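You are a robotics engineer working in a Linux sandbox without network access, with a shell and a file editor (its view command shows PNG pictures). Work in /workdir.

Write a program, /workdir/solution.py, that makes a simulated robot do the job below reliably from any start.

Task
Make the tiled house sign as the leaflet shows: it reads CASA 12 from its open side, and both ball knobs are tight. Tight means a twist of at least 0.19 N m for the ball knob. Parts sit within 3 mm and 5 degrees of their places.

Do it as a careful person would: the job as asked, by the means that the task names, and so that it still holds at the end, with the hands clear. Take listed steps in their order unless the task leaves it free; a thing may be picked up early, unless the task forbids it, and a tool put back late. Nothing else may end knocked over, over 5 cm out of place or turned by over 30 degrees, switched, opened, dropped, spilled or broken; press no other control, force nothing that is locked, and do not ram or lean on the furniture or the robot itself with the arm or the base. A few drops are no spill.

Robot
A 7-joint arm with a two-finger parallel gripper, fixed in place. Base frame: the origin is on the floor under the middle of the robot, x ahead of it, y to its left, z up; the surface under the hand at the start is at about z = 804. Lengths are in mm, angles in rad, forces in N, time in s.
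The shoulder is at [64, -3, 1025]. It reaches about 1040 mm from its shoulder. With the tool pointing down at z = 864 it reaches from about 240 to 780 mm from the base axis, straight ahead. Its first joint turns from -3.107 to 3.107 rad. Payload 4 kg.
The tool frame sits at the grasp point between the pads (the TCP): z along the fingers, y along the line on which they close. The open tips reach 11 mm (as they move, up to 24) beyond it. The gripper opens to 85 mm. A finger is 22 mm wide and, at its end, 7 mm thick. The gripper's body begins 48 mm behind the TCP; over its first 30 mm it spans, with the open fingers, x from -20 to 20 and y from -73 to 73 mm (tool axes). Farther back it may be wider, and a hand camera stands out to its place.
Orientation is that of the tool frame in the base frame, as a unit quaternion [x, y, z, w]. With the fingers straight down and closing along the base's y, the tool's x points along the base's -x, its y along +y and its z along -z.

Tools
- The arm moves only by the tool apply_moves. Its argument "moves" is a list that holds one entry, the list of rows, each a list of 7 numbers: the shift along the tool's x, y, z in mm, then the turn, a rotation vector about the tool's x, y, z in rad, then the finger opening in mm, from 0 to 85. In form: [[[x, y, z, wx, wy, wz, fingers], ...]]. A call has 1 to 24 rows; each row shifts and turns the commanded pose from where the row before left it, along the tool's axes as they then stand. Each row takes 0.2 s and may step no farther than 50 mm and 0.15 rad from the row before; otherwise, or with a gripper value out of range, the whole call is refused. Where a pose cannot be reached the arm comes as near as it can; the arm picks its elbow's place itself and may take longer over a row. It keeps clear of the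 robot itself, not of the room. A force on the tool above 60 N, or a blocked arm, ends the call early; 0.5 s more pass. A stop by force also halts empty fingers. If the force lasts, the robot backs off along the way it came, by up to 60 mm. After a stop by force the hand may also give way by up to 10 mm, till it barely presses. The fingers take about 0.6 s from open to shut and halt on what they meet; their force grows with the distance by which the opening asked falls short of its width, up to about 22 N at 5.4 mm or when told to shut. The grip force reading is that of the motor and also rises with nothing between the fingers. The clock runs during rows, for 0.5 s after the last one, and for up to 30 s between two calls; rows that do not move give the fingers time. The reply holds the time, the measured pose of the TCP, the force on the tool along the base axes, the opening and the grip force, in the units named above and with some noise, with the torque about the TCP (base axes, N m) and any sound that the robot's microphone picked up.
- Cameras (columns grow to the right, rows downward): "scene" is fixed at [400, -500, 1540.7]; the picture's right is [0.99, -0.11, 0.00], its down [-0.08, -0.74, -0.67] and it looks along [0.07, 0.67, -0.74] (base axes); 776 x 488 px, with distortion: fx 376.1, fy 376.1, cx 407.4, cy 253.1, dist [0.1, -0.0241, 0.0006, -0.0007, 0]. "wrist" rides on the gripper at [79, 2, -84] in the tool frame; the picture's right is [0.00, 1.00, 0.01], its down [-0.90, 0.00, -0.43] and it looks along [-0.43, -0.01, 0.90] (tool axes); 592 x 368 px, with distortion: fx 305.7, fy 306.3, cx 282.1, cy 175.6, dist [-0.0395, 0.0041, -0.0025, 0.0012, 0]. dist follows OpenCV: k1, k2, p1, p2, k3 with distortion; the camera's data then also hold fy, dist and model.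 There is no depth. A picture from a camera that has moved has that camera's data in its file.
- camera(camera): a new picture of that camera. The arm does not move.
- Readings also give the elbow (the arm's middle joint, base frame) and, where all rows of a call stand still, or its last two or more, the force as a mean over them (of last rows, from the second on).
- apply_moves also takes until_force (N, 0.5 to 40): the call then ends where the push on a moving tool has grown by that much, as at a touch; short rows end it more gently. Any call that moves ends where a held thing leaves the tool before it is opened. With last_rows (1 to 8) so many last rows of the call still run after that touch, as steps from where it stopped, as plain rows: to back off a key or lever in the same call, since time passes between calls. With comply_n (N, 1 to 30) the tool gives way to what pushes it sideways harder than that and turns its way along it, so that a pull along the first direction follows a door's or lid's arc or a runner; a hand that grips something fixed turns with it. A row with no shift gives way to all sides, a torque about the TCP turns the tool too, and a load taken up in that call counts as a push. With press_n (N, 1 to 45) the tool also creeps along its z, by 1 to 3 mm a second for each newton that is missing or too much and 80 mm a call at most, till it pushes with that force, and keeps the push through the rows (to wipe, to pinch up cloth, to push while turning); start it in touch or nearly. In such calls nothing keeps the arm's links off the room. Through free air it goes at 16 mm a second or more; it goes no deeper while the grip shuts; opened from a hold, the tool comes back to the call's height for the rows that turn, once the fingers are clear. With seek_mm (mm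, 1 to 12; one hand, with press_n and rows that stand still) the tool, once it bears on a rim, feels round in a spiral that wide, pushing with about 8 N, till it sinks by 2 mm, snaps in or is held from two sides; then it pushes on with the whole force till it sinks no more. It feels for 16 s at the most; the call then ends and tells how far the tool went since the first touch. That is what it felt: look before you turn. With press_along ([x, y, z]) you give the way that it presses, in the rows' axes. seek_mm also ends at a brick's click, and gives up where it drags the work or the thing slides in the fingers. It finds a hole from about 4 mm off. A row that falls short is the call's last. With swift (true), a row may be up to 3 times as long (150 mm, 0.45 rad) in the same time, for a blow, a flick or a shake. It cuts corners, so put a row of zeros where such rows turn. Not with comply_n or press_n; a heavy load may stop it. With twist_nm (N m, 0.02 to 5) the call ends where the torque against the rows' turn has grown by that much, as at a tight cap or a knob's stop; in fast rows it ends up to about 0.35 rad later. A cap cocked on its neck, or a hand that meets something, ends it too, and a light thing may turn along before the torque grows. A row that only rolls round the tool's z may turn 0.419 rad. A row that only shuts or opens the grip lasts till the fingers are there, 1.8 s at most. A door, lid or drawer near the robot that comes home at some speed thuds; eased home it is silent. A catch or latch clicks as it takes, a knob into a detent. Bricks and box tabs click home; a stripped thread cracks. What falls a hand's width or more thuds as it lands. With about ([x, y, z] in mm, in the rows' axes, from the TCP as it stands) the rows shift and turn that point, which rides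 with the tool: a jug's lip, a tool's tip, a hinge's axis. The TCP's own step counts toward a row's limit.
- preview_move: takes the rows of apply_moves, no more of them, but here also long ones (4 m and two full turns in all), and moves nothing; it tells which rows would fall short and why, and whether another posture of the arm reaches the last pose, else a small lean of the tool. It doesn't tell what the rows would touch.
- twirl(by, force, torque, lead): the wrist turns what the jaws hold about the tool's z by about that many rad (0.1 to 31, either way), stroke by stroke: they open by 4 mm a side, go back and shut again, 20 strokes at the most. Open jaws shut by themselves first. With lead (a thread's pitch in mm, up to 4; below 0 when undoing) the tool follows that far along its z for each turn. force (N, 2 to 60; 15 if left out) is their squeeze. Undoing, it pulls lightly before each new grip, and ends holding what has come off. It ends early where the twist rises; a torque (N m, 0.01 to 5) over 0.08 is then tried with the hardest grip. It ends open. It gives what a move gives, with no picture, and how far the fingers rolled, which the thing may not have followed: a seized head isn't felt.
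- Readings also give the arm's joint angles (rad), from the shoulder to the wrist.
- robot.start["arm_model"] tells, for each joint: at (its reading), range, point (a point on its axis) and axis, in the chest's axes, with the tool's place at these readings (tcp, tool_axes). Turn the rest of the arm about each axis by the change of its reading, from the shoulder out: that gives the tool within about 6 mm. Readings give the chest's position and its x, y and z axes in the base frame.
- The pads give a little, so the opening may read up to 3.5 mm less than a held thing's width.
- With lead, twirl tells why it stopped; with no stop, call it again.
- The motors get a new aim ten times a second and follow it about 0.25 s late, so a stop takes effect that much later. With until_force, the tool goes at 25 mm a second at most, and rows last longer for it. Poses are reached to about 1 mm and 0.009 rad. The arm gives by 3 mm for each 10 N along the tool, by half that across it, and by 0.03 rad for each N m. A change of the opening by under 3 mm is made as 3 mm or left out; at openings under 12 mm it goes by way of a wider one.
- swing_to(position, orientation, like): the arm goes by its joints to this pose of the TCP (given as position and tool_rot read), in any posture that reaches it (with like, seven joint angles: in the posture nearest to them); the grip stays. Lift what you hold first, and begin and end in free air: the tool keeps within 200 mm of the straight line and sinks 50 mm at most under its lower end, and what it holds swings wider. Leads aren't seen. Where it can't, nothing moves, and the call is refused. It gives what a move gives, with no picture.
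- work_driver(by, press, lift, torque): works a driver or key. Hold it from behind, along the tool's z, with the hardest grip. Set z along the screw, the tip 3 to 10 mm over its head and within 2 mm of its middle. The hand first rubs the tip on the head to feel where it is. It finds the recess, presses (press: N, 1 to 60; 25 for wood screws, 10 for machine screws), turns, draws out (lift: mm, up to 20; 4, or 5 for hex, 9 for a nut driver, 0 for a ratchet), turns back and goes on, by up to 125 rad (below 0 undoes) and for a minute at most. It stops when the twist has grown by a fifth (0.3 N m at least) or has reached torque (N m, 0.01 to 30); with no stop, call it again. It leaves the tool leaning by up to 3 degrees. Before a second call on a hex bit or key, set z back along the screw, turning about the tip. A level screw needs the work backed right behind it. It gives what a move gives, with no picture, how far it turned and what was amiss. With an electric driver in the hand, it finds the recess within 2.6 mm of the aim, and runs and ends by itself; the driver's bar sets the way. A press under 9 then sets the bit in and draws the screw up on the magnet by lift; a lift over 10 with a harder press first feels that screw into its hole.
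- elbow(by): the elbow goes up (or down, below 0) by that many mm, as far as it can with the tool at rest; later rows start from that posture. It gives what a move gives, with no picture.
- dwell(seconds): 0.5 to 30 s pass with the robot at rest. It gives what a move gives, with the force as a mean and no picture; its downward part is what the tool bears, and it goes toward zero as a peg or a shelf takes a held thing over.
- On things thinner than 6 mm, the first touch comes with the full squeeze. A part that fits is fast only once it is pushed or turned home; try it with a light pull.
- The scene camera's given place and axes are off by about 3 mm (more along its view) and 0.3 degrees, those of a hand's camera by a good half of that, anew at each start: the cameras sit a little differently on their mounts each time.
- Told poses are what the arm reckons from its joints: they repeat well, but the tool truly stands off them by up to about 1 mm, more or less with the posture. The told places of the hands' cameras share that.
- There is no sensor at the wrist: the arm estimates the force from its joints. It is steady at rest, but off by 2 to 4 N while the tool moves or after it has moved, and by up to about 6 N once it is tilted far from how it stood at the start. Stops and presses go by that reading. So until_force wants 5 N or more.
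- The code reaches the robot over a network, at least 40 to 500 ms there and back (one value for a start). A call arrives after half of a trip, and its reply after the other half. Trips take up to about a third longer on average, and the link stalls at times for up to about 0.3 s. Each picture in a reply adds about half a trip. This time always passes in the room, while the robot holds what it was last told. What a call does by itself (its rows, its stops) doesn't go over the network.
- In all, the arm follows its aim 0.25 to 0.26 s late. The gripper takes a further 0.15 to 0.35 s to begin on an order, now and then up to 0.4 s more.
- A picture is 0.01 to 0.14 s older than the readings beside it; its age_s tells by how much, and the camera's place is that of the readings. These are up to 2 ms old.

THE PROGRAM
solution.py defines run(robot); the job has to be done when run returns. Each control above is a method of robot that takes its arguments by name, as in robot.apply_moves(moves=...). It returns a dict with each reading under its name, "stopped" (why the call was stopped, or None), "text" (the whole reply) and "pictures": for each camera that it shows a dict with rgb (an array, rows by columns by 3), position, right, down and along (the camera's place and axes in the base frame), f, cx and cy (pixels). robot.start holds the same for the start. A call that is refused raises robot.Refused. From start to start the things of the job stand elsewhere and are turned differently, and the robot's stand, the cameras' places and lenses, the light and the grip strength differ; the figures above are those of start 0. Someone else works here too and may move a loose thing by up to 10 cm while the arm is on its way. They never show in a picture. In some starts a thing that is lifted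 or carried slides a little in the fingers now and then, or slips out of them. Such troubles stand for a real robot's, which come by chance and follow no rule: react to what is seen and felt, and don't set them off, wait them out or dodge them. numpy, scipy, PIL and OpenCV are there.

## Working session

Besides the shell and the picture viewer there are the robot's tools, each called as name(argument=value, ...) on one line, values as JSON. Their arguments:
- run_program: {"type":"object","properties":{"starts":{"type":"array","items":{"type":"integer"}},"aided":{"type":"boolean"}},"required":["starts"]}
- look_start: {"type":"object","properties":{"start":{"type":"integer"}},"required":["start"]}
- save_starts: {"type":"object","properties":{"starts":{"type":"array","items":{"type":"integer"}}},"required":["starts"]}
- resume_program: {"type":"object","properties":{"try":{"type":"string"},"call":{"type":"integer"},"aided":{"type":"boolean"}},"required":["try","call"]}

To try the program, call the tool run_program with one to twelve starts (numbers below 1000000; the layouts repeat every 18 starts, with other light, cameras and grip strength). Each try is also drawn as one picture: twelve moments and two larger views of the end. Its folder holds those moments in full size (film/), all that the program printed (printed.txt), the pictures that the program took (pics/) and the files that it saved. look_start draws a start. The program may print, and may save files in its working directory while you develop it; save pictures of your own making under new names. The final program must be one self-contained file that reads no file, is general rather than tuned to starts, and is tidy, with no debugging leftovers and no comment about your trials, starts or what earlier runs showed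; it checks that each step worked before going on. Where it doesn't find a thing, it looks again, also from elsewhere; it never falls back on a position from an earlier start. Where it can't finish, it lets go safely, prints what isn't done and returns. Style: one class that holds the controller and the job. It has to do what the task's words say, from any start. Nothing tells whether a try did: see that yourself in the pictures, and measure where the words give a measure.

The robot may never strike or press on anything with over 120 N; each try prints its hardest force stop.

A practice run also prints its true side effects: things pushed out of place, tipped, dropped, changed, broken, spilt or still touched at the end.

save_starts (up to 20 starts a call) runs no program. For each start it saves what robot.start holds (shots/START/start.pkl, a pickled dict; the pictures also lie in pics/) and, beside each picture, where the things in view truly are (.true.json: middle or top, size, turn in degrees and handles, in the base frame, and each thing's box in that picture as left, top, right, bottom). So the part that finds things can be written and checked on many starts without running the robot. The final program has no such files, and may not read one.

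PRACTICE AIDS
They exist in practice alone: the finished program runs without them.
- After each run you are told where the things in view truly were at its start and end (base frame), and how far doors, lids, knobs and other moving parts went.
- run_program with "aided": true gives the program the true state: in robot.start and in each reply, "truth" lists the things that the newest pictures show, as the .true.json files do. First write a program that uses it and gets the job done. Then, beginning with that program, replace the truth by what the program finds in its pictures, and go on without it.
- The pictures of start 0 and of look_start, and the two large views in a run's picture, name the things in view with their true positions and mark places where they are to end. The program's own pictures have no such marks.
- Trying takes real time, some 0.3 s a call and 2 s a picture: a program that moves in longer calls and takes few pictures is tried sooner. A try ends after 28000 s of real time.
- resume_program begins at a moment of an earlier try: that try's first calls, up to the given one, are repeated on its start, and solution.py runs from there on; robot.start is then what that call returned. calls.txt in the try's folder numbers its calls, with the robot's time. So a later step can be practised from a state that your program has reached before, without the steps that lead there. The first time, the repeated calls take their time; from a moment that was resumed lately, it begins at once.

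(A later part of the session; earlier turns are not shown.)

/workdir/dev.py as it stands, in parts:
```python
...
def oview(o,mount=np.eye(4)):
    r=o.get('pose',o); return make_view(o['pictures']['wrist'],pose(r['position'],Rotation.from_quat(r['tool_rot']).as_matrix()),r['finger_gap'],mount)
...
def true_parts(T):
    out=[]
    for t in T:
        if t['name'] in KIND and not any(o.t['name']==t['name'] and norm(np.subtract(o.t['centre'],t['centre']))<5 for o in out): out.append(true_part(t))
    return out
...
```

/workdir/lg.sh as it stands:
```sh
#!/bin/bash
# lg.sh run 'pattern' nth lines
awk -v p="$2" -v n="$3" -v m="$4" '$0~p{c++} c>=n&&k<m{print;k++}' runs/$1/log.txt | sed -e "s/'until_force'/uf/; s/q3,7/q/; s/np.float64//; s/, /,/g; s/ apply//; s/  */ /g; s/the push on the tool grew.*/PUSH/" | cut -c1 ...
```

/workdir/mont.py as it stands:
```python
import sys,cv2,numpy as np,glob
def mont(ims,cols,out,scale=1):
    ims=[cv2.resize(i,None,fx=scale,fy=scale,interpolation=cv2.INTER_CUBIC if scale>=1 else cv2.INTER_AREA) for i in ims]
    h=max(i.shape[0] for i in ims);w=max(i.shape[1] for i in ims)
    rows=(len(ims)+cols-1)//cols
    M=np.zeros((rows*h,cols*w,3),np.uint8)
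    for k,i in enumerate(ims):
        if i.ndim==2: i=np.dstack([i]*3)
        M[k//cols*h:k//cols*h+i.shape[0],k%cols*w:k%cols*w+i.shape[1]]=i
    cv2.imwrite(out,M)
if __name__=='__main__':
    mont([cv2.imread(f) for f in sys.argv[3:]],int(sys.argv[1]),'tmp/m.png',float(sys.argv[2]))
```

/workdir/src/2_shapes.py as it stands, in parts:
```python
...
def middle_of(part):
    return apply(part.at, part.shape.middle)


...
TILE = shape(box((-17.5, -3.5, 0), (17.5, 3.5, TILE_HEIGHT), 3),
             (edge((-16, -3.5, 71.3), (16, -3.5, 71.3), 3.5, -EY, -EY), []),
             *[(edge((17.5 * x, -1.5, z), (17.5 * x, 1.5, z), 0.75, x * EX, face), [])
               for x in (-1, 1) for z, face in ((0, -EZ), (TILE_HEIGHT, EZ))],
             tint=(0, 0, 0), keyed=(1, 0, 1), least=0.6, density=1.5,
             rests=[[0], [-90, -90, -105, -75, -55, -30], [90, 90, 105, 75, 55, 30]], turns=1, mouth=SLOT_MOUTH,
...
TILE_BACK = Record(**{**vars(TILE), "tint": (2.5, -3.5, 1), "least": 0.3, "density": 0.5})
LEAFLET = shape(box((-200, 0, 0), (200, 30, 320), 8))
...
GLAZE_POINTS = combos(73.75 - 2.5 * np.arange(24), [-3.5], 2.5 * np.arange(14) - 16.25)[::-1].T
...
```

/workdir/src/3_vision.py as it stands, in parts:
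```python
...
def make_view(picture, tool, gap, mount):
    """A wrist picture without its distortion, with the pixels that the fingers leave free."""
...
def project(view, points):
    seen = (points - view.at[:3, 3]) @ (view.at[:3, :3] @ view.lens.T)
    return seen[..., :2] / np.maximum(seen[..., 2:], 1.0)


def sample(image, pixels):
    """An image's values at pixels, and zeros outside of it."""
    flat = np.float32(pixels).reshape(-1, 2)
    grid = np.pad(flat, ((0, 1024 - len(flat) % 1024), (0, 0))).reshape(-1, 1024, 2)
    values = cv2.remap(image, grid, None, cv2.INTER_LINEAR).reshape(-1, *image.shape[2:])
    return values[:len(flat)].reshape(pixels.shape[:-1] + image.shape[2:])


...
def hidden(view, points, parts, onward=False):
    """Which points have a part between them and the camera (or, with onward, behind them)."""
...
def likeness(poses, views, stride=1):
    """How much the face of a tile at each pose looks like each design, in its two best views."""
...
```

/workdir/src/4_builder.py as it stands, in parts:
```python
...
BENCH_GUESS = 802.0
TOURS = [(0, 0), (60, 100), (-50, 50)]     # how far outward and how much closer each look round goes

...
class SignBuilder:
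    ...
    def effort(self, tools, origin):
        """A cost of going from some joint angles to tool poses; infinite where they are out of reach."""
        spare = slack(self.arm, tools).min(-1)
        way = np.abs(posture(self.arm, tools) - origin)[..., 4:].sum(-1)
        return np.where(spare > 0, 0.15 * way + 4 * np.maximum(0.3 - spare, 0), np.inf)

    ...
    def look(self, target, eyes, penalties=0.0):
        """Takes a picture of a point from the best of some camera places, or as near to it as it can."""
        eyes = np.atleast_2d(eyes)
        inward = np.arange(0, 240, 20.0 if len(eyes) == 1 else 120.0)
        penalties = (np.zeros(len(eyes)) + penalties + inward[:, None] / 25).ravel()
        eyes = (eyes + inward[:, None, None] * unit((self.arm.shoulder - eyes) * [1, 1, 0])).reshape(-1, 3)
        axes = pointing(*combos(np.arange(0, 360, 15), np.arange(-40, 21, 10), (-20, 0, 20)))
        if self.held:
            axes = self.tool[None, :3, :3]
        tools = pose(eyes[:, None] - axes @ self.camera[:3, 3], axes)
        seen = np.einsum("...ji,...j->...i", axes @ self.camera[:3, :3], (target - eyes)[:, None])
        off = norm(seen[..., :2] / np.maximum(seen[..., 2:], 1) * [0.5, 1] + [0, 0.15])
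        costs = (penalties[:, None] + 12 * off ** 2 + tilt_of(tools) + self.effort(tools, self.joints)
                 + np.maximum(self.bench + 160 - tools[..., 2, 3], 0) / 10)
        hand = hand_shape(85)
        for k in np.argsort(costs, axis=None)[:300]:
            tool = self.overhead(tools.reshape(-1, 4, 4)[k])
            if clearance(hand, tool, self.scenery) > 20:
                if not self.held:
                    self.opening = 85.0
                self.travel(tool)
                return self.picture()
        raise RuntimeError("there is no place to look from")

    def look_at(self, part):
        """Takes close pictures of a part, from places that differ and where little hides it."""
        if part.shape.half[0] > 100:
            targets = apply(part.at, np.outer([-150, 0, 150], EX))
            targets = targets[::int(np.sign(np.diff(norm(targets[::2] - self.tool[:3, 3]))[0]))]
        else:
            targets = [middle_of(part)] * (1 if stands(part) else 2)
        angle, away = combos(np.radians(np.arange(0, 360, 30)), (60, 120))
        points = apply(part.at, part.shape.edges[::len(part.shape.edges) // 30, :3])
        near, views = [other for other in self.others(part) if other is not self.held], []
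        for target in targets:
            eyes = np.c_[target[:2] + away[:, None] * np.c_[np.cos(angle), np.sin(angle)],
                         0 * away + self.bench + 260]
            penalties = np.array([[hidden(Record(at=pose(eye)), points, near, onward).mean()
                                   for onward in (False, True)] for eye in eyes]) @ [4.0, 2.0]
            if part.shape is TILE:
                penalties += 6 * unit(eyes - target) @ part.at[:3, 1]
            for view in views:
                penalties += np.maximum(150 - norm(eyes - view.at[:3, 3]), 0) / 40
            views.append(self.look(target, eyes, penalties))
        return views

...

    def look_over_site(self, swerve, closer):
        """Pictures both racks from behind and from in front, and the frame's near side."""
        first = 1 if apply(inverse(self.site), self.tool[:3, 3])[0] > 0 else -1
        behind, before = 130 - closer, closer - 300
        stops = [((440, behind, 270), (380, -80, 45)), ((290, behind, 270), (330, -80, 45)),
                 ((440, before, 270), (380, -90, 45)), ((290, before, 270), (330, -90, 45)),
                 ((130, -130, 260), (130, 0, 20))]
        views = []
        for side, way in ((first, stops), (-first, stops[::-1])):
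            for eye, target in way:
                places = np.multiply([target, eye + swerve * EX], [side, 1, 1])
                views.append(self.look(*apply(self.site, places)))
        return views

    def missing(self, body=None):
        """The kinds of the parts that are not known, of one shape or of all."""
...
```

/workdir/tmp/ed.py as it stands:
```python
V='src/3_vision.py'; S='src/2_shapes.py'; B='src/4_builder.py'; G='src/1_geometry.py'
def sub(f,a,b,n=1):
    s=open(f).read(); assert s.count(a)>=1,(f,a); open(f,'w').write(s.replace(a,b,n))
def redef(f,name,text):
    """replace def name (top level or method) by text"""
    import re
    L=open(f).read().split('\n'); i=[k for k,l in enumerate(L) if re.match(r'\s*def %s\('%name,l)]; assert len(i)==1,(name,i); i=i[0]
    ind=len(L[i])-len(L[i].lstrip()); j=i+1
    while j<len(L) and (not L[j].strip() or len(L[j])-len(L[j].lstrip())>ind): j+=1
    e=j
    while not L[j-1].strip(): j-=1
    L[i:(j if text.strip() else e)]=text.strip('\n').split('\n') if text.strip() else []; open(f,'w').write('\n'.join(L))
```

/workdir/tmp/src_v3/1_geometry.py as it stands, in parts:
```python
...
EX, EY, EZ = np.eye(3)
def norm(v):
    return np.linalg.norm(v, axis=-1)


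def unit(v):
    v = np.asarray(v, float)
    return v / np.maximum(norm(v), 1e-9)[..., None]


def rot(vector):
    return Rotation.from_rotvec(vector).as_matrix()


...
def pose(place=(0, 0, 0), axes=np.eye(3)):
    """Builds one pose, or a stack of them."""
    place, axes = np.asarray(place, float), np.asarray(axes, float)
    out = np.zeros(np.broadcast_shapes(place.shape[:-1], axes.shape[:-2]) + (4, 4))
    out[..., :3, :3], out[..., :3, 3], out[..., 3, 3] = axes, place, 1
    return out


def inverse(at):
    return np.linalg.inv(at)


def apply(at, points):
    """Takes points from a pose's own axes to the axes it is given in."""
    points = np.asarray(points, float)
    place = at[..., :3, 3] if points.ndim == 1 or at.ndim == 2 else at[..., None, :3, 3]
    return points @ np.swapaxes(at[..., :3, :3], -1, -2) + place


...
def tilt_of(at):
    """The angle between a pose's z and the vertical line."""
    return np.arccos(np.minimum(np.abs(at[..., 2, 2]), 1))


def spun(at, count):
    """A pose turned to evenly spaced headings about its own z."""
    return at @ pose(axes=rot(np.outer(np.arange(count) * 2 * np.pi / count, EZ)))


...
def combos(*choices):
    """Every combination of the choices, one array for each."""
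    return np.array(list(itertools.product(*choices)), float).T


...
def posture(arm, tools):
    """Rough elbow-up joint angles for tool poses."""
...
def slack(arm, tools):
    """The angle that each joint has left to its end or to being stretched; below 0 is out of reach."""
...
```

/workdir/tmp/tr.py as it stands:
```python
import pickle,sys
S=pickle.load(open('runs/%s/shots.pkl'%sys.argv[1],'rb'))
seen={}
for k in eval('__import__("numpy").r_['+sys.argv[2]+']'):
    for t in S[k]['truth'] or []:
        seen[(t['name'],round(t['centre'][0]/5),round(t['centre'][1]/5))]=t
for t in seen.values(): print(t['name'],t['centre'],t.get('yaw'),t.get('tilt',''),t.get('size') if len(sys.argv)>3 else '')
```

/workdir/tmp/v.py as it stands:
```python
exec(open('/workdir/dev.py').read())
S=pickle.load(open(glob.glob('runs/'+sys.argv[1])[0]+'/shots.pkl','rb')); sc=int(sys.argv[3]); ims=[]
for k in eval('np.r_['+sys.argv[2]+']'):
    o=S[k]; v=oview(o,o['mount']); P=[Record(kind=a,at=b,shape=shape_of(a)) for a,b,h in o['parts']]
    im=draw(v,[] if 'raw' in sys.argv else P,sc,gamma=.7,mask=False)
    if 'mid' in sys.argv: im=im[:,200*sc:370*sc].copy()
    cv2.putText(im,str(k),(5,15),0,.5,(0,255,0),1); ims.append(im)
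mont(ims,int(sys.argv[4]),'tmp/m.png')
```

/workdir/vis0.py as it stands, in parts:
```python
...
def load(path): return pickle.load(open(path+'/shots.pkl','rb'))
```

View /workdir/tmp/m.png

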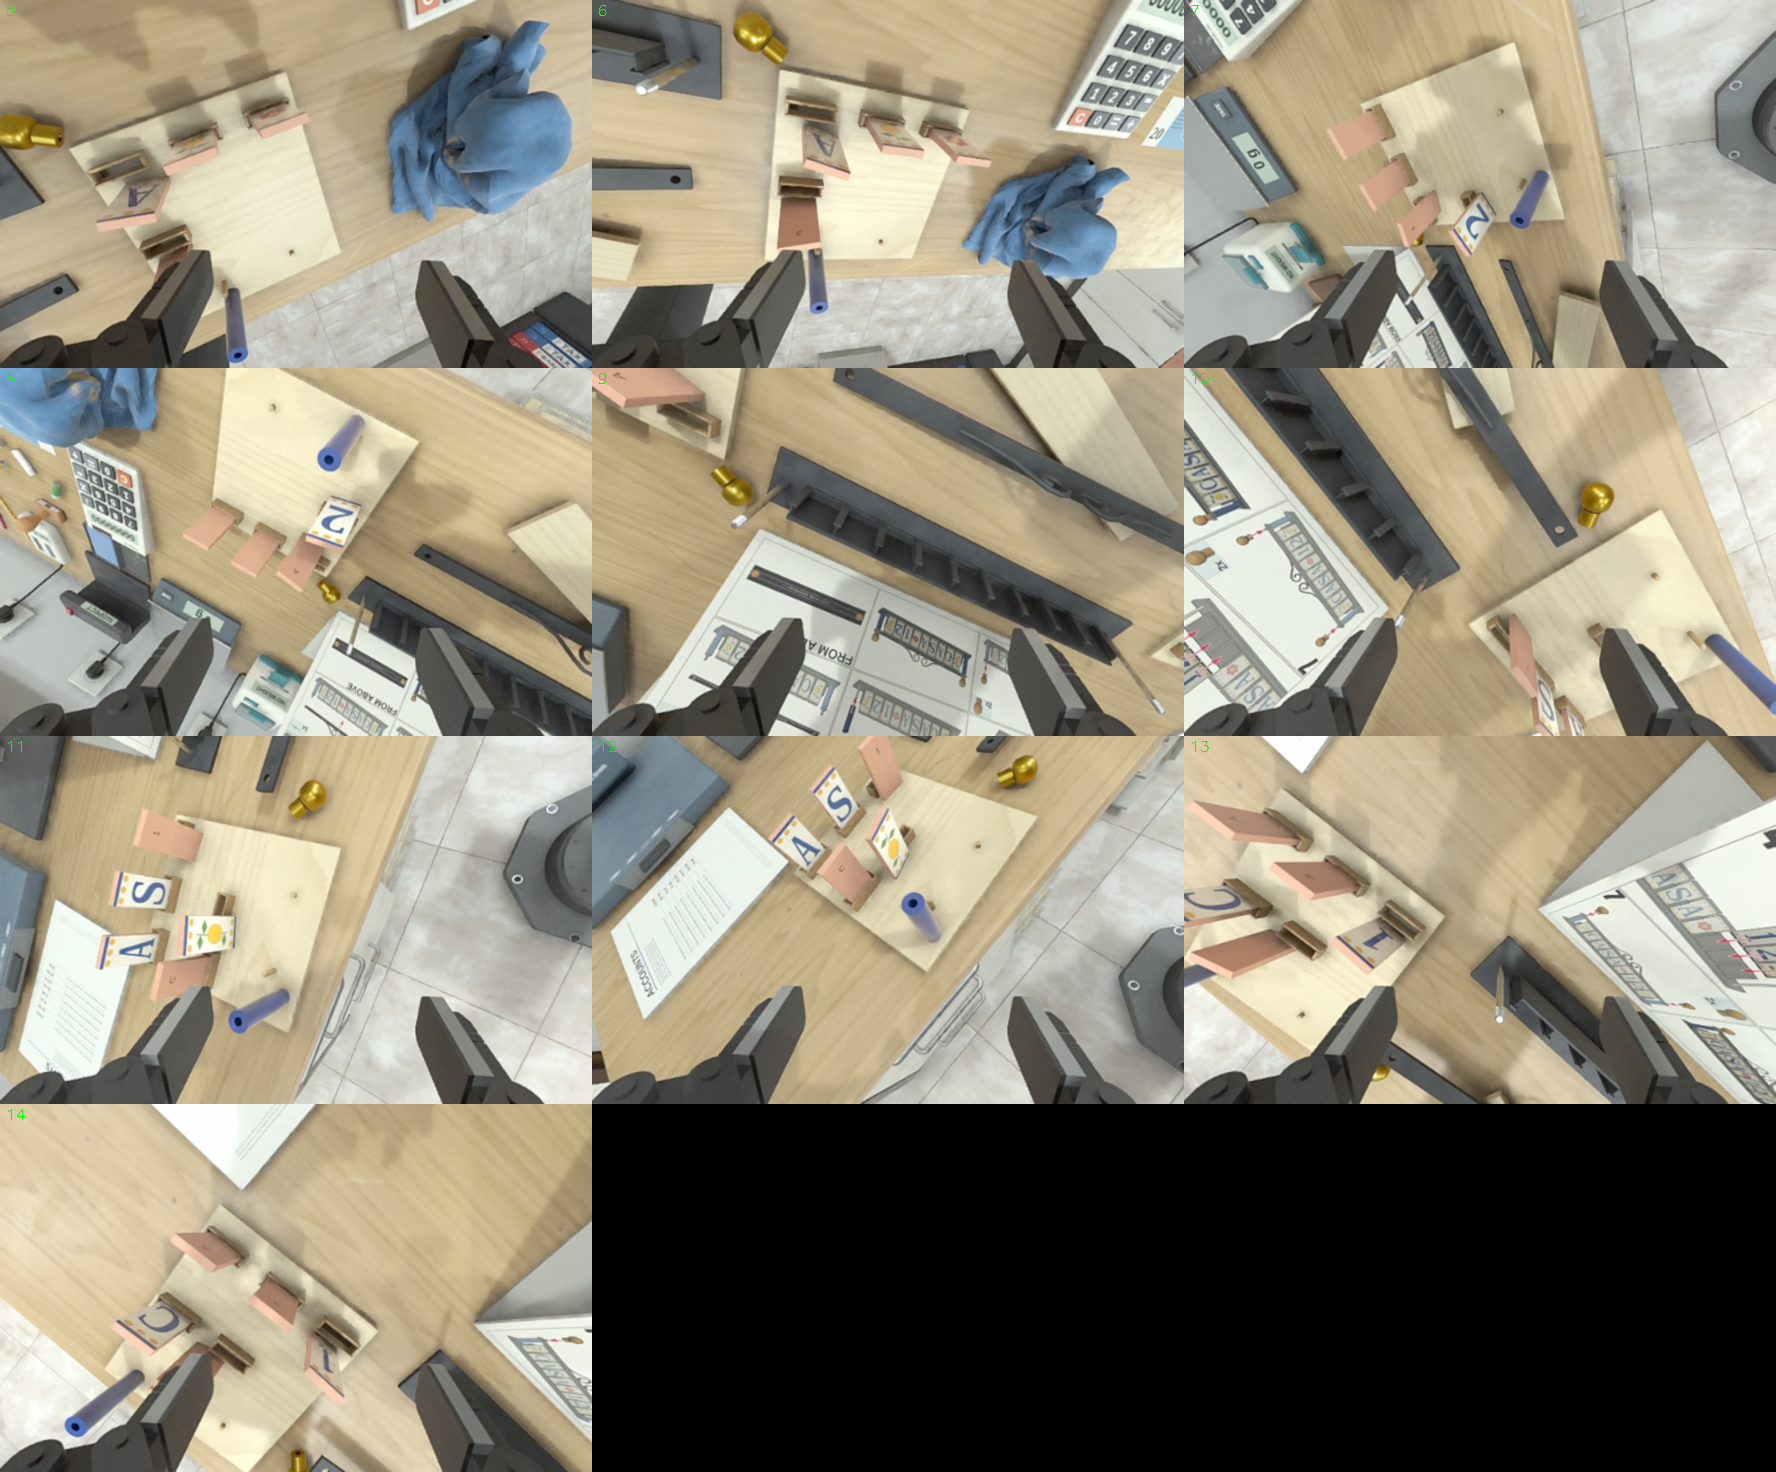

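```bash
cd /workdir && cat > tmp/a1.py <<'E'
exec(open('/workdir/dev.py').read())
S=pickle.load(open('runs/022_start6/shots.pkl','rb'))
M=S[-1]['mount']
T=[p for p in true_parts(sum([o['truth'] for o in S[:15]],[])) if p.kind in('flower','lemon') and p.at[0,3]>690]
for k in [*range(35),122,123]:
    v=oview(S[k],M); out=[]
    for p in T:
        c=unit(middle_of(p)-v.at[:3,3])@p.at[:3,1]
        if c>0.1 and sample(v.free,project(v,middle_of(p)))>.5:
            rng=np.random.default_rng(0); P=p.at@pose(rng.normal(size=(400,3))*[1,1,.5],rot(np.outer(rng.normal(size=400)*.02,EZ)))
            L=likeness(P,[v]).max(0); out.append('%s cos %.2f %s'%(p.kind,c,L[:3]))
    if out: print(k,v.at[:3,3].round(),v.at[:3,2],np.round(S[k]['pose']['joint angles'],1),*out)
ck=pickle.load(open('runs/022_start6/ck.pkl','rb')); print(pickle.loads(ck[115])['arm'])
E
python3 tmp/a1.py
```

```text
5 [ 744. -323. 1078.] [-0.41 -0.16 -0.9 ] [-0.3  1.   0.3  0.5  0.1  1.6  0.2] flower cos 0.19 [0.51 0.56 0.21] lemon cos 0.19 [0.56 0.27 0.25]
6 [ 768. -201. 1076.] [-0.43 -0.38 -0.82] [-0.2  1.   0.2  0.4  0.2  1.7  0.6] flower cos 0.27 [0.41 0.45 0.21] lemon cos 0.30 [0.6  0.28 0.19]
23 [ 749. -289. 1076.] [-0.28  0.24 -0.93] [-0.4  1.   0.1  0.3 -0.1  1.8 -0.1] flower cos 0.22 [0.47 0.47 0.14] lemon cos 0.22 [0.64 0.34 0.32]
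25 [ 745. -301. 1077.] [-0.41 -0.15 -0.9 ] [-0.3  1.   0.2  0.5  0.2  1.6  0.1] flower cos 0.20 [0.54 0.61 0.21] lemon cos 0.21 [0.63 0.35 0.32]
26 [ 792. -177. 1075.] [-0.3  -0.13 -0.94] [-0.   1.   0.3  0.4  0.2  1.6 -0.4] flower cos 0.34 [0.49 0.57 0.27] lemon cos 0.37 [0.69 0.33 0.23]
namespace(shoulder=array([  60. ,   -0.1, 1024.9]), upper=np.float64(420.71889369246423), fore=np.float64(314.39600730784997), hand=np.float64(309.50016155084637))
```

```bash
cd /workdir && cat > tmp/mv.py <<'E'
# things whose truth matches neither the start layout nor the hand / frame
import pickle,sys,glob,numpy as np
L=pickle.load(open('tmp/layouts.pkl','rb'))
for r in sorted(glob.glob('runs/'+sys.argv[1])):
    s=int(r.split('start')[1]); S=pickle.load(open(r+'/shots.pkl','rb')); seen={}
    for k,o in enumerate(S):
        for t in o['truth'] or []:
            c=np.array(t['centre']); 
            if np.linalg.norm(c-o['pose']['position'])<70: continue
            l=seen.setdefault(t['name'],[])
            if not any(np.linalg.norm(c-q)<4 for q,_ in l): l.append((c,k))
    F=seen['sign frame'][0][0]; print(r)
    for n,l in seen.items():
        l=[(c,k) for c,k in l if n=='sign frame' or not (np.linalg.norm(c[:2]-F[:2])<200 and (abs(c[2]-F[2]+6.5)<2 or c[2]>F[2]+45))]
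        if len(l)>(2 if n in('pillar','ball knob','lemon tile','letter a tile') else 1): print('  ',n,[(c.astype(int).tolist(),k) for c,k in l])
E
python3 tmp/mv.py '022_*'; python3 tmp/mv.py '01[2-5]_*'; python3 -c "
import pickle
L=pickle.load(open('/workdir/tmp/layouts.pkl','rb')); print(type(L),len(L)); x=L[0] if not isinstance(L,dict) else list(L.values())[0]; print(str(x)[:600])"
```

```text
runs/022_start1
runs/022_start13
   top rail [([374, 55, 819], 0), ([400, 55, 830], 102)]
runs/022_start2
runs/022_start3
runs/022_start5
runs/022_start6
runs/012_start0
   sign frame [([596, 167, 854], 0), ([594, 177, 854], 58)]
<class 'dict'> 18
[{'name': 'sign frame', 'centre': [596.0, 167.0, 850.0], 'size': [424.0, 56.0, 100.0], 'yaw': -83.0, 'tilt': 0, 'foot_top_z': [800.0, 900.0], 'box': [22, 254, 317, 345]}, {'name': 'letter s tile', 'centre': [443.0, 562.0, 846.0], 'size': [35.0, 7.0, 75.0], 'yaw': 113.0, 'tilt': 0, 'foot_top_z': [808.0, 883.0], 'box': [455, 196, 512, 243]}, {'name': 'lemon tile', 'centre': [593.0, -281.0, 846.0], 'size': [35.0, 7.0, 75.0], 'yaw': -80.0, 'tilt': 0, 'foot_top_z': [808.0, 883.0]}, {'name': 'number one tile', 'centre': [569.0, -159.0, 846.0], 'size': [35.0, 7.0, 75.0], 'yaw': -80.0, 'tilt': 0, 'fooTraceback (most recent call last):
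  File "/workdir/tmp/mv.py", line 12, in <module>
    F=seen['sign frame'][0][0]; print(r)
      ~~~~^^^^^^^^^^^^^^
KeyError: 'sign frame'
```

```bash
cd /workdir && python3 - <<'E'
s=open('tmp/mv.py').read()
s=s.replace("seen={}\n","seen={}\n    dz=[t['centre'][2] for o in S for t in o['truth'] or [] if t['name']=='sign frame']\n    if not dz: continue\n    dz=dz[0]-[t['centre'][2] for t in L[s%18] if t['name']=='sign frame'][0]\n    for t in L[s%18]: seen.setdefault(t['name'],[]).append((np.array(t['centre'])+[0,0,dz],-1))\n")
s=s.replace("np.linalg.norm(c-q)<4","np.linalg.norm((c-q)*[1,1,.2])<4")
open('tmp/mv.py','w').write(s)
E
python3 tmp/mv.py '022_*'; python3 - <<'E'
import pickle,numpy as np
L=pickle.load(open('/workdir/tmp/layouts.pkl','rb'))
for s,T in L.items():
    f=[t for t in T if t['name']=='sign frame'][0]; r=[t for t in T if t['name']=='top rail']; rr=[t for t in T if t['name']=='rail rest']
    tl=[t for t in T if 'tile' in t['name'] and 'rack' not in t['name']]
    far=[round(np.hypot(t['centre'][0]-60,t['centre'][1])) for t in tl if t['yaw']>0]
    print(s,'frame',f['centre'][:2],f['yaw'],'rail',[(t['centre'][:2],t['centre'][2]-f['centre'][2]+50,t['yaw'],t['tilt']) for t in r],'rest',[(t['centre'][:2],t['yaw']) for t in rr],len(tl),'far',max(far,default=0),'knobs',[(round(np.hypot(t['centre'][0]-60,t['centre'][1])),t['tilt']) for t in T if 'knob' in t['name']])
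E
```

```text
runs/022_start1
runs/022_start13
   top rail [([374, 55, 819], -1), ([400, 55, 830], 102)]
runs/022_start2
runs/022_start3
runs/022_start5
runs/022_start6
0 frame [596.0, 167.0] -83.0 rail [([416.0, 124.0], 35.0, 96.0, 3)] rest [([431.0, 132.0], -95.0)] 9 far 680 knobs [(546, 90), (409, 90)]
1 frame [662.0, 38.0] -97.0 rail [([520.0, -14.0], 34.0, -120.0, 4)] rest [([503.0, 14.0], -101.0)] 9 far 698 knobs [(651, 90), (597, 90)]
2 frame [654.0, 73.0] 85.0 rail [([463.0, 86.0], 39.0, 98.0, 0)] rest [([454.0, 93.0], -87.0)] 9 far 759 knobs [(585, 102), (451, 78)]
3 frame [533.0, 135.0] -83.0 rail [([374.0, 110.0], 39.0, -93.0, 0)] rest [([379.0, 125.0], -86.0)] 9 far 565 knobs [(437, 99), (492, 90)]
4 frame [600.0, 156.0] -84.0 rail [([460.0, 129.0], 34.0, -91.0, 4)] rest [([438.0, 151.0], -79.0)] 9 far 653 knobs [(508, 90), (481, 90)]
5 frame [656.0, 0.0] -89.0 rail [([460.0, 21.0], 21.0, -80.0, 0)] rest [([541.0, 76.0], -87.0)] 9 far 720 knobs [(516, 90), (679, 78)]
6 frame [701.0, 59.0] -87.0 rail [([585.0, 72.0], 38.0, -84.0, 12)] rest [([541.0, 38.0], -105.0)] 9 far 733 knobs [(536, 77), (701, 90)]
7 frame [622.0, -11.0] -89.0 rail [([423.0, -14.0], 39.0, 100.0, 0)] rest [([432.0, -30.0], -85.0)] 9 far 641 knobs [(456, 90), (572, 90)]
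8 frame [592.0, -49.0] -99.0 rail [([445.0, -16.0], 33.0, -109.0, 4)] rest [([422.0, -15.0], -83.0)] 9 far 651 knobs [(585, 90), (604, 90)]
9 frame [605.0, 122.0] -83.0 rail [([466.0, 106.0], 35.0, 108.0, 3)] rest [([483.0, 88.0], -59.0)] 9 far 695 knobs [(749, 96), (428, 99)]
10 frame [522.0, 114.0] -86.0 rail [([371.0, 77.0], 39.0, -88.0, 0)] rest [([374.0, 93.0], -94.0)] 9 far 656 knobs [(632, 90), (430, 90)]
11 frame [556.0, -3.0] -97.0 rail [([413.0, -4.0], 39.0, -74.0, 0)] rest [([405.0, 17.0], -73.0)] 9 far 642 knobs [(406, 90), (588, 90)]
12 frame [516.0, -104.0] -96.0 rail [([383.0, -91.0], 39.0, -96.0, 0)] rest [([383.0, -91.0], -96.0)] 9 far 627 knobs [(458, 77), (550, 90)]
13 frame [584.0, 81.0] -80.0 rail [([374.0, 55.0], 10.0, -89.0, 90)] rest [] 9 far 661 knobs [(564, 90), (593, 90)]
14 frame [532.0, -64.0] -91.0 rail [([370.0, -66.0], 39.0, 95.0, 0)] rest [([385.0, -71.0], -89.0)] 9 far 615 knobs [(467, 90), (566, 90)]
15 frame [543.0, 83.0] -88.0 rail [([407.0, 59.0], 39.0, 79.0, 0)] rest [([423.0, 67.0], -93.0)] 9 far 685 knobs [(435, 90), (452, 90)]
16 frame [662.0, -21.0] -91.0 rail [([496.0, -7.0], 39.0, 78.0, 0)] rest [([508.0, -2.0], -92.0)] 9 far 695 knobs [(601, 90), (649, 90)]
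17 frame [607.0, 53.0] -97.0 rail [([441.0, 89.0], 29.0, 103.0, 0)] rest [] 9 far 695 knobs [(605, 90), (631, 77)]
```

```bash
cd /workdir && ./lg.sh 022_start13 '> install rail' 1 60 175 | grep -v -E '^> (still|plan)|^< still'
```

```text
> install rail (0,0,82.5) call 465
> find rail call 465
 #466 798.0 4 [381.6,193.8,985.6] F [-0.2,0.3,0.0] Mz -0.02 gap 85.1 q 0.319 0.072
 #468 PIC 98
 #469 801.0 4 [383.4,30.7,986.8] F [-0.6,1.0,1.2] Mz 0.05 gap 85.1 q 0.478 0.244
 #471 PIC 99
 #472 803.9 3 [381.1,-100.0,986.0] F [-0.1,1.0,0.5] Mz -0.01 gap 85.1 q 0.709 0.45
 #474 PIC 100
 fit rail 0.77 [0.1 0.21 0.18] [-1.4 12.5 -0.1]
< find 0.6s True [394.49 55.44 818.84] tilt 89.2 in frame [ -8.8 -191.22 10.33]
> tip_up rail call 474
< plan_grasp 0.1s ((5.2),16,'tilt',1)
 #475 808.0 swing [381.3,-100.1,985.3] F [-0.7,0.8,0.2] Mz 0.05 gap 85.1 q 0.068 0.323
 #476 811.0 11 [390.6,186.4,946.5] F [-0.4,0.6,-0.4] Mz -0.08 gap 21.2 q -0.463 0.904
 #477 812.2 3 [390.9,185.0,881.8] F [-1.1,0.2,0.1] Mz 0.08 gap 21.2 q -0.426 0.843
 #478 813.0 swing [390.9,185.0,882.3] F [-1.0,0.0,0.2] Mz 0.07 gap 21.2 q -0.426 0.843
 #480 PIC 101
 fit rail 0.67 [-0.47 -0.39 -0.03] [-0.3 -0.2 -2.8]
 #481 816.6 8 {uf: 6.0} [390.0,185.7,845.4] F [-0.3,0.8,-1.5] Mz 0.22 gap 21.2 q -0.391 0.799
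 #482 818.1 2 [390.2,185.8,845.5] F [0.0,0.9,-1.5] Mz 0.2 gap 4.8 q -0.393 0.799 mean force: [-0.13,0.84,-1.49]
 #483 821.3 13 [413.8,185.6,839.2] F [-0.7,-0.1,1.2] Mz 0.1 gap 4.8 q -0.447 1.068
 #484 822.8 2 [413.9,185.6,839.3] F [-0.5,-0.1,1.6] Mz 0.14 gap 12.9 q -0.447 1.068 mean force: [-0.39,-0.14,1.18]
 #485 825.2 9 [435.4,186.2,867.2] F [-0.3,0.1,0.6] Mz 0.07 gap 12.9 q -0.447 1.072
> find rail call 485
 #486 827.1 3 [435.6,186.0,945.2] F [0.9,0.5,0.4] Mz 0.03 gap 84.9 q -0.466 1.051
 #487 828.7 5 [406.9,190.0,987.0] F [-0.4,0.0,1.0] Mz -0.11 gap 84.9 q -0.501 0.911
 #489 PIC 102
 #490 831.8 4 [401.1,40.8,986.2] F [-1.1,1.6,-0.6] Mz 0.0 gap 84.9 q -0.318 0.864
 #492 PIC 103
 #493 835.5 4 [396.4,-104.8,986.8] F [-0.1,2.0,1.0] Mz -0.18 gap 84.9 q -0.101 0.81
 #495 PIC 104
 fit rail 0.76 [-4.12 -0.69 0.85] [ 5.8 -5.5 20.9]
< find 0.6s True [400.34 54.99 809.68] tilt 0.4 in frame [ -7.32 -185.54 1.18]
> pick rail call 495
< plan_grasp 0.0s ((1.2),16,'tilt',0)
 #496 839.9 8 [400.4,54.1,945.7] F [0.1,0.9,0.0] Mz 0.01 gap 36.3 q -0.387 1.321
 #497 841.2 3 [400.1,54.6,870.7] F [-0.5,0.5,0.5] Mz -0.05 gap 36.3 q -0.36 1.265
 #498 842.0 swing [400.0,54.6,870.7] F [-0.4,0.6,-0.6] Mz 0.02 gap 36.3 q -0.356 1.257
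 #500 PIC 105
 fit rail 0.77 [-0.57 0.47 -0.06] [-0. -0.1 0.6]
 #501 845.4 8 {uf: 6.0} [401.0,55.0,849.5] F [-0.5,0.6,0.7] Mz 0.06 gap 36.3 q -0.335 1.229 stopped in row 7: the force on the tool changed by as much as was asked; the comman
 #502 846.6 10 {uf: 6.0} [401.1,55.0,849.4] F [0.2,0.7,1.3] Mz 0.02 gap 36.3 q -0.337 1.229 stopped in row 3: the force on the tool changed by as much as was asked; the comman
 #503 847.5 1 [400.7,54.6,850.9] F [0.5,1.0,0.6] Mz 0.03 gap 36.3 q -0.339 1.23
 #504 848.5 2 [399.8,54.7,871.1] F [-0.4,0.9,0.4] Mz 0.01 gap 36.3 q -0.356 1.246
! pick RuntimeError('the fingers did not get hold of it')
> find rail call 504
 #505 850.4 3 [399.9,55.3,946.2] F [0.7,0.8,0.5] Mz -0.02 gap 84.9 q -0.398 1.328
 #506 852.0 4 [419.0,194.1,984.9] F [0.6,1.0,0.9] Mz -0.02 gap 84.9 q -0.504 1.154
 #508 PIC 106
 #509 855.7 4 [417.0,35.2,986.3] F [-0.2,2.4,1.2] Mz 0.01 gap 84.9 q -0.328 1.148
```

```bash
cd /workdir && python3 tmp/v.py 022_start13 98,99,100,102,103,104 1 3 raw; python3 tmp/tr.py 022_start13 98:106 1 | grep -E 'rail'
```

```text
top rail [374.0, 55.0, 819.0] -89.0 90 [416.0, 20.0, 42.0]
rail rest [436.0, 30.0, 818.0] -87.0 180 [260.0, 50.0, 18.0]
top rail [400.0, 55.0, 830.0] -88.0 0 [416.0, 20.0, 42.0]
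rail rest [438.0, 30.0, 818.0] -88.0 180 [260.0, 50.0, 18.0]
```

View /workdir/tmp/m.png

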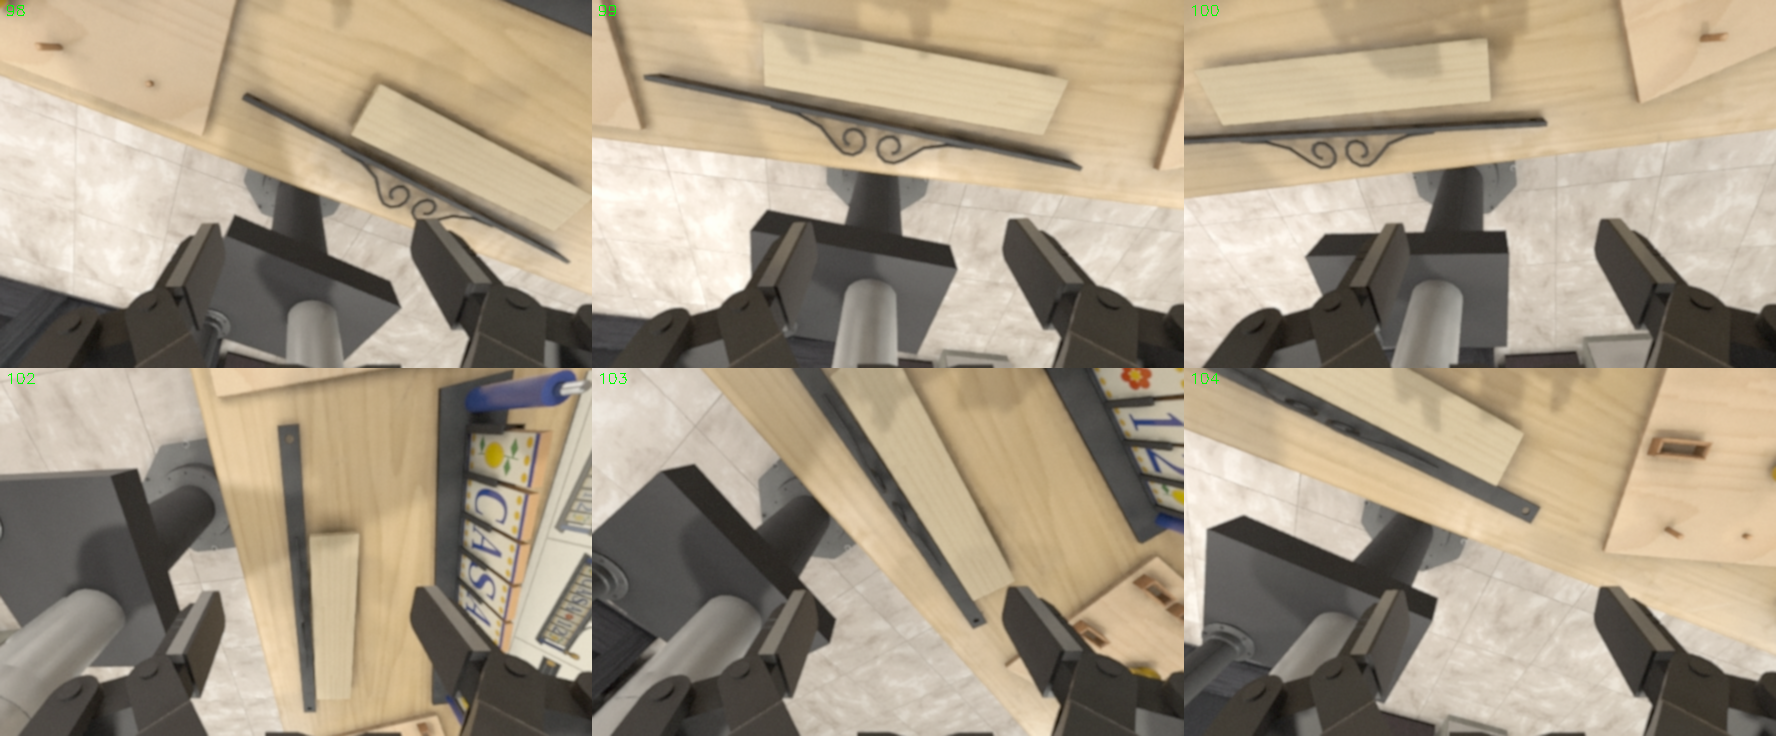

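```bash
cd /workdir
cat > tmp/a2.py <<'E'
exec(open('/workdir/dev.py').read())
L=pickle.load(open('tmp/layouts.pkl','rb'))
class Fake(SignBuilder):
    def travel(s,t): s.tool=t; s.joints=posture(s.arm,t)
    def picture(s): return Record(at=s.tool@s.camera,lens=s.v0.lens,free=s.v0.free,tool=s.tool)
def fake(s):
    st=pickle.load(open('shots/%d/start.pkl'%s,'rb')); b=Fake(Record(start=st)); b.v0=make_view(st['pictures']['wrist'],b.tool,85.,np.eye(4))
    P=true_parts(L[s%18]); f=[p for p in P if p.kind=='frame'][0]; b.frame=f; b.site=f.at if f.at[0,1]>0 else spun(f.at,2)[1]; b.bench=f.at[2,3]; b.parts=[f]
    b.scenery=[Record(shape=LEAFLET,at=b.site@pose((0,70,0),rot(-EX*np.pi/6)))]; return b,P
def quality(p,P,v):
    pts=apply(p.at,GLAZE_POINTS[::5]-EY); c=unit(middle_of(p)-v.at[:3,3])@p.at[:3,1]
    if c<0: return 0
    vis=(sample(v.free,project(v,pts))>.99)&~hidden(v,pts,[q for q in P if q is not p])
    return c*(vis.mean()>.85)
if __name__=='__main__':
  for s in range(18):
    b,P=fake(s); T=[p for p in P if p.shape is TILE]; V=[]; out=[]
    for tour in TOURS[:2]:
        V+=b.look_over_site(*tour); out.append(np.sort([max(quality(p,P,v) for v in V) for p in T])[:3])
    b.parts=P; q=np.sort([quality(p,P,b.look_at(p)[0]) for p in T])[:3]
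    print(s,*out,'close',q,'slack %.2f'%min(slack(b.arm,v.tool).min() for v in V))
E
time python3 tmp/a2.py
```

```text
0 [0.   0.51 0.63] [0.51 0.56 0.63] close [0.45 0.46 0.47] slack 0.18
1 [0.32 0.54 0.57] [0.32 0.54 0.57] close [0.33 0.47 0.47] slack 0.24
2 [0.44 0.46 0.52] [0.44 0.46 0.52] close [0.44 0.44 0.48] slack 0.27
3 [0.52 0.55 0.65] [0.52 0.55 0.65] close [0.48 0.48 0.49] slack 0.25
4 [0.57 0.67 0.69] [0.57 0.67 0.69] close [0.46 0.47 0.48] slack 0.29
5 [0.46 0.48 0.49] [0.46 0.48 0.49] close [0.41 0.46 0.46] slack 0.21
6 [0.27 0.3  0.36] [0.27 0.3  0.36] close [0.27 0.36 0.39] slack 0.19
7 [0.46 0.55 0.55] [0.46 0.55 0.57] close [0.48 0.48 0.48] slack 0.24
8 [0.34 0.5  0.65] [0.34 0.5  0.65] close [0.26 0.47 0.48] slack 0.26
9 [0.42 0.46 0.67] [0.42 0.46 0.67] close [0.4  0.45 0.46] slack 0.25
10 [0.55 0.56 0.63] [0.55 0.56 0.63] close [0.46 0.48 0.48] slack 0.26
11 [0.5  0.52 0.54] [0.5  0.52 0.54] close [0.48 0.48 0.48] slack 0.19
12 [0.5  0.51 0.53] [0.5  0.51 0.53] close [0.48 0.48 0.48] slack 0.27
13 [0.44 0.54 0.6 ] [0.44 0.54 0.6 ] close [0.48 0.48 0.49] slack 0.23
14 [0.49 0.5  0.54] [0.49 0.5  0.54] close [0.46 0.47 0.48] slack 0.20
15 [0.49 0.52 0.57] [0.49 0.52 0.57] close [0.46 0.46 0.46] slack 0.23
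16 [0.   0.24 0.38] [0.24 0.38 0.43] close [0.25 0.4  0.43] slack 0.27
17 [0.41 0.55 0.56] [0.41 0.55 0.56] close [0.43 0.45 0.47] slack 0.19
real	0m27.649s
user	0m27.592s
sys	0m0.148s
```

```bash
cd /workdir && cp -r src tmp/src_v4 && python3 - <<'E'
exec(open('tmp/ed.py').read())
sub(B,"""* [0.5, 1] + [0, 0.15])
        costs = (penalties[:, None] + 12 * off ** 2 + tilt_of(tools) + self.effort(tools, self.joints)
""","""* [0.7, 1] + [0, 0.1])
        costs = (penalties[:, None] + 8 * off ** 2 + 40 * np.maximum(off - 0.45, 0)
                 + tilt_of(tools) + self.effort(tools, self.joints)
""")
sub(B,"angle, away = combos(np.radians(np.arange(0, 360, 30)), (60, 120))","angle, away = combos(np.radians(np.arange(0, 360, 30)), (60, 95, 125))")
sub(B,"penalties += 6 * unit(eyes - target) @ part.at[:3, 1]","penalties += 12 * unit(eyes - target) @ part.at[:3, 1]")
redef(B,'look_over_site','''
    def look_over_site(self, swerve, farther):
        """Pictures both racks from behind and from in front, and the frame's near side."""
        stops = [((440, 130, 260), (380, farther - 60, 45)), ((290, 130, 260), (330, farther - 60, 45)),
                 ((440, farther - 300, 270), (380, -90, 45)), ((290, farther - 300, 270), (330, -90, 45)),
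                 ((130, -130, 260), (130, 0, 20))]
        first = 1 if apply(inverse(self.site), self.tool[:3, 3])[0] > 0 else -1
        views = []
        for side, way in ((first, stops), (-first, stops[::-1])):
            for eye, target in way:
                places = np.multiply([target, eye + swerve * EX], [side, 1, 1])
                views.append(self.look(*apply(self.site, places)))
        return views
''')
sub(B,"TOURS = [(0, 0), (60, 100), (-50, 50)]     # how far outward and how much closer each look round goes","TOURS = [(0, 0), (50, 50), (-50, 25)]     # how far outward and onward each look over the bench goes")
E
sed -i 's/TOURS\[:2\]/TOURS/' tmp/a2.py; python3 tmp/a2.py
```

```text
0 [0.   0.   0.64] [0.   0.64 0.67] [0.   0.67 0.67] close [0.48 0.49 0.5 ] slack 0.15
1 [0.47 0.59 0.61] [0.48 0.59 0.61] [0.48 0.62 0.64] close [0.39 0.48 0.48] slack 0.20
2 [0.47 0.55 0.63] [0.5  0.55 0.63] [0.5  0.55 0.65] close [0.45 0.5  0.5 ] slack 0.24
3 [0.53 0.55 0.68] [0.53 0.55 0.69] [0.55 0.61 0.69] close [0.49 0.49 0.5 ] slack 0.26
4 [0.59 0.66 0.67] [0.59 0.67 0.73] [0.63 0.67 0.73] close [0.48 0.49 0.49] slack 0.23
5 [0.57 0.59 0.61] [0.58 0.59 0.61] [0.59 0.63 0.64] close [0.47 0.48 0.49] slack 0.23
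6 [0.41 0.45 0.49] [0.45 0.47 0.49] [0.45 0.48 0.55] close [0.43 0.45 0.45] slack 0.22
7 [0.53 0.55 0.57] [0.53 0.55 0.57] [0.53 0.55 0.68] close [0.49 0.5  0.5 ] slack 0.22
8 [0.42 0.52 0.65] [0.46 0.52 0.65] [0.48 0.52 0.65] close [0.48 0.49 0.49] slack 0.24
9 [0.47 0.48 0.67] [0.51 0.53 0.67] [0.53 0.53 0.67] close [0.46 0.49 0.49] slack 0.25
10 [0.56 0.57 0.63] [0.57 0.57 0.63] [0.57 0.57 0.63] close [0.49 0.49 0.49] slack 0.24
11 [0.51 0.54 0.54] [0.51 0.54 0.54] [0.51 0.54 0.59] close [0.49 0.5  0.5 ] slack 0.23
12 [0.52 0.53 0.55] [0.52 0.53 0.57] [0.53 0.53 0.59] close [0.49 0.5  0.5 ] slack 0.22
13 [0.1  0.55 0.62] [0.1  0.58 0.62] [0.56 0.6  0.62] close [0.49 0.5  0.5 ] slack 0.23
14 [0.51 0.52 0.55] [0.51 0.56 0.58] [0.51 0.56 0.58] close [0.48 0.48 0.5 ] slack 0.25
15 [0.5  0.53 0.58] [0.5  0.55 0.58] [0.5  0.55 0.6 ] close [0.48 0.48 0.49] slack 0.26
16 [0.   0.33 0.46] [0.4  0.46 0.55] [0.4  0.51 0.56] close [0.   0.4  0.44] slack 0.19
17 [0.54 0.58 0.58] [0.54 0.58 0.61] [0.54 0.61 0.62] close [0.44 0.46 0.49] slack 0.17
```

```bash
cd /workdir && cat > tmp/a3.py <<'E'
__name__='x'; exec(open('/workdir/tmp/a2.py').read())
for s in (0,13,16):
    b,P=fake(s); T=[p for p in P if p.shape is TILE]; V=b.look_over_site(*TOURS[0])
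    for p in T:
        if max(quality(p,P,v) for v in V)<.35:
            print(s,p.kind,p.at[:2,3],'site',apply(inverse(b.site),p.at[:3,3]).round(),p.t['yaw'])
            for v in V:
                c=unit(middle_of(p)-v.at[:3,3])@p.at[:3,1]; pts=apply(p.at,GLAZE_POINTS[::5]-EY)
                if c>.15 and norm(middle_of(p)-v.at[:3,3])<420: print('    eye',apply(inverse(b.site),v.at[:3,3]).round(),'cos %.2f'%c,project(v,middle_of(p)).round(),'free %.2f hid %.2f'%(sample(v.free,project(v,pts)).mean(),hidden(v,pts,[q for q in P if q is not p]).mean()))
A=[]
for s in range(18):
    b,P=fake(s); A+=[[*apply(inverse(b.site),p.at[:3,3])[:2]] for p in P if p.shape is TILE]
A=np.array(A); print(np.percentile(np.abs(A[:,0]),[0,5,50,95,100]),np.percentile(A[:,1],[0,5,50,95,100]))
E
python3 tmp/a3.py
```

```text
0 S [443. 562.] site [-411. -104.    8.] 113.0
    eye [-390.   67.  260.] cos 0.58 [229. 231.] free 1.00 hid 0.25
    eye [-280.  113.  260.] cos 0.52 [125. 176.] free 1.00 hid 0.24
0 2 [483. 566.] site [-410.  -64.    8.] -99.0
    eye [-440. -300.  270.] cos 0.72 [343. 178.] free 1.00 hid 0.41
    eye [-290. -300.  270.] cos 0.56 [363. 191.] free 1.00 hid 0.25
13 flower [ 530. -220.] site [ 287. -105.    8.] 119.0
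    eye [290. 130. 260.] cos 0.70 [319. 257.] free 1.00 hid 0.34
    eye [417.  97. 260.] cos 0.46 [210. 304.] free 0.27 hid 0.00
16 1 [656. 434.] site [-455.  -14.    8.] -67.0
    eye [-440. -300.  270.] cos 0.73 [359. 167.] free 1.00 hid 0.22
    eye [-290. -300.  270.] cos 0.82 [405. 233.] free 0.88 hid 0.54
    eye [-130. -130.  260.] cos 0.59 [ 863. -133.] free 0.00 hid 0.00
16 A [661. 350.] site [-371.   -7.    8.] 113.0
    eye [-400.   61.  260.] cos 0.33 [224. 211.] free 1.00 hid 0.00
    eye [-283.  111.  260.] cos 0.28 [215. 194.] free 1.00 hid 0.00
[251.3  267.73 350.48 444.14 475.06] [-162.52 -145.36  -48.56    3.94   30.9 ]
```

```bash
cd /workdir && python3 - <<'E'
exec(open('tmp/ed.py').read())
redef(B,'look_over_site','''
    def look_over_site(self, swerve, closer):
        """Pictures both racks from behind and from in front, and the frame's near side."""
        behind, before = 130 - closer, closer - 300
        stops = [((440, behind, 260), (380, -60, 45)), ((290, behind, 260), (330, -60, 45)),
                 ((440, before, 270), (380, -90, 45)), ((290, before, 270), (330, -90, 45)),
                 ((130, -130, 260), (130, 0, 20))]
        first = 1 if apply(inverse(self.site), self.tool[:3, 3])[0] > 0 else -1
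        views = []
        for side, way in ((first, stops), (-first, stops[::-1])):
            for eye, target in way:
                places = np.multiply([target, eye + swerve * EX], [side, 1, 1])
                views.append(self.look(*apply(self.site, places)))
        return views
''')
sub(B,"TOURS = [(0, 0), (50, 50), (-50, 25)]     # how far outward and onward each look over the bench goes","TOURS = [(0, 0), (70, 100), (-60, 50)]     # how far outward and how much closer each look round goes")
E
python3 tmp/a2.py | grep -E '^(0|1|6|13|16) '
```

```text
0 [0.   0.   0.64] [0.44 0.56 0.64] [0.44 0.56 0.64] close [0.48 0.49 0.5 ] slack 0.23
1 [0.47 0.59 0.61] [0.47 0.59 0.61] [0.47 0.59 0.61] close [0.39 0.48 0.48] slack 0.21
6 [0.41 0.45 0.49] [0.41 0.45 0.49] [0.41 0.45 0.49] close [0.43 0.45 0.45] slack 0.23
13 [0.1  0.55 0.62] [0.4  0.55 0.62] [0.49 0.55 0.62] close [0.49 0.5  0.5 ] slack 0.17
16 [0.   0.33 0.46] [0.33 0.46 0.5 ] [0.33 0.46 0.5 ] close [0.   0.4  0.44] slack 0.28
```

```bash
cd /workdir && python3 - <<'E'
import re,glob,collections,numpy as np
R=collections.defaultdict(list)
for f in sorted(glob.glob('runs/022_*/log.txt')):
    L=open(f).read().split('\n')
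    for i,l in enumerate(L):
        if l.startswith('< plan_grasp'):
            for j in range(i,i+14):
                if L[j].startswith('    fit'):
                    w=L[j].split(); R[w[1]].append((float(w[2]),'True' in L[j+1])); break
for k,v in R.items(): print(k,len(v),'false',sum(not b for a,b in v),np.sort([a for a,b in v])[:8])
H=collections.defaultdict(list)
for f in sorted(glob.glob('runs/022_*/log.txt')):
    for l in open(f):
        if l.startswith('    hand'):
            k=l.split()[1]; k=k if k in('pillar','rail','knob') else 'tile'; H[k].append([float(l.split()[2])]+[float(x) for x in l.split('foot')[1].strip(' []\n').split()])
np.set_printoptions(precision=2,suppress=True)
for k,v in H.items(): v=np.array(v); print(k,len(v),'min',v.min(0),'max',v.max(0),'sd',v.std(0))
E
```

```text
tile 53 false 0 [0.63 0.64 0.66 0.67 0.68 0.69 0.69 0.7 ]
pillar 10 false 0 [0.46 0.52 0.53 0.55 0.61 0.64 0.65 0.68]
rail 15 false 3 [0.54 0.54 0.67 0.73 0.74 0.75 0.76 0.77]
knob 16 false 0 [0.6  0.62 0.63 0.71 0.75 0.76 0.77 0.78]
tile 54 min [  0.55  -0.98  -0.56 -18.28] max [0.81 6.59 0.75 6.93] sd [0.07 1.47 0.3  3.96]
pillar 10 min [  0.57  -0.05  -0.58 -10.47] max [0.75 2.92 0.42 0.37] sd [0.05 1.07 0.3  3.53]
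rail 4 min [ 0.63 -0.21 -0.55 -2.37] max [0.74 0.64 0.53 1.22] sd [0.04 0.31 0.39 1.36]
knob 16 min [ 0.59 -1.82 -0.95  0.02] max [0.8  1.31 0.39 2.21] sd [0.05 0.66 0.32 0.55]
```

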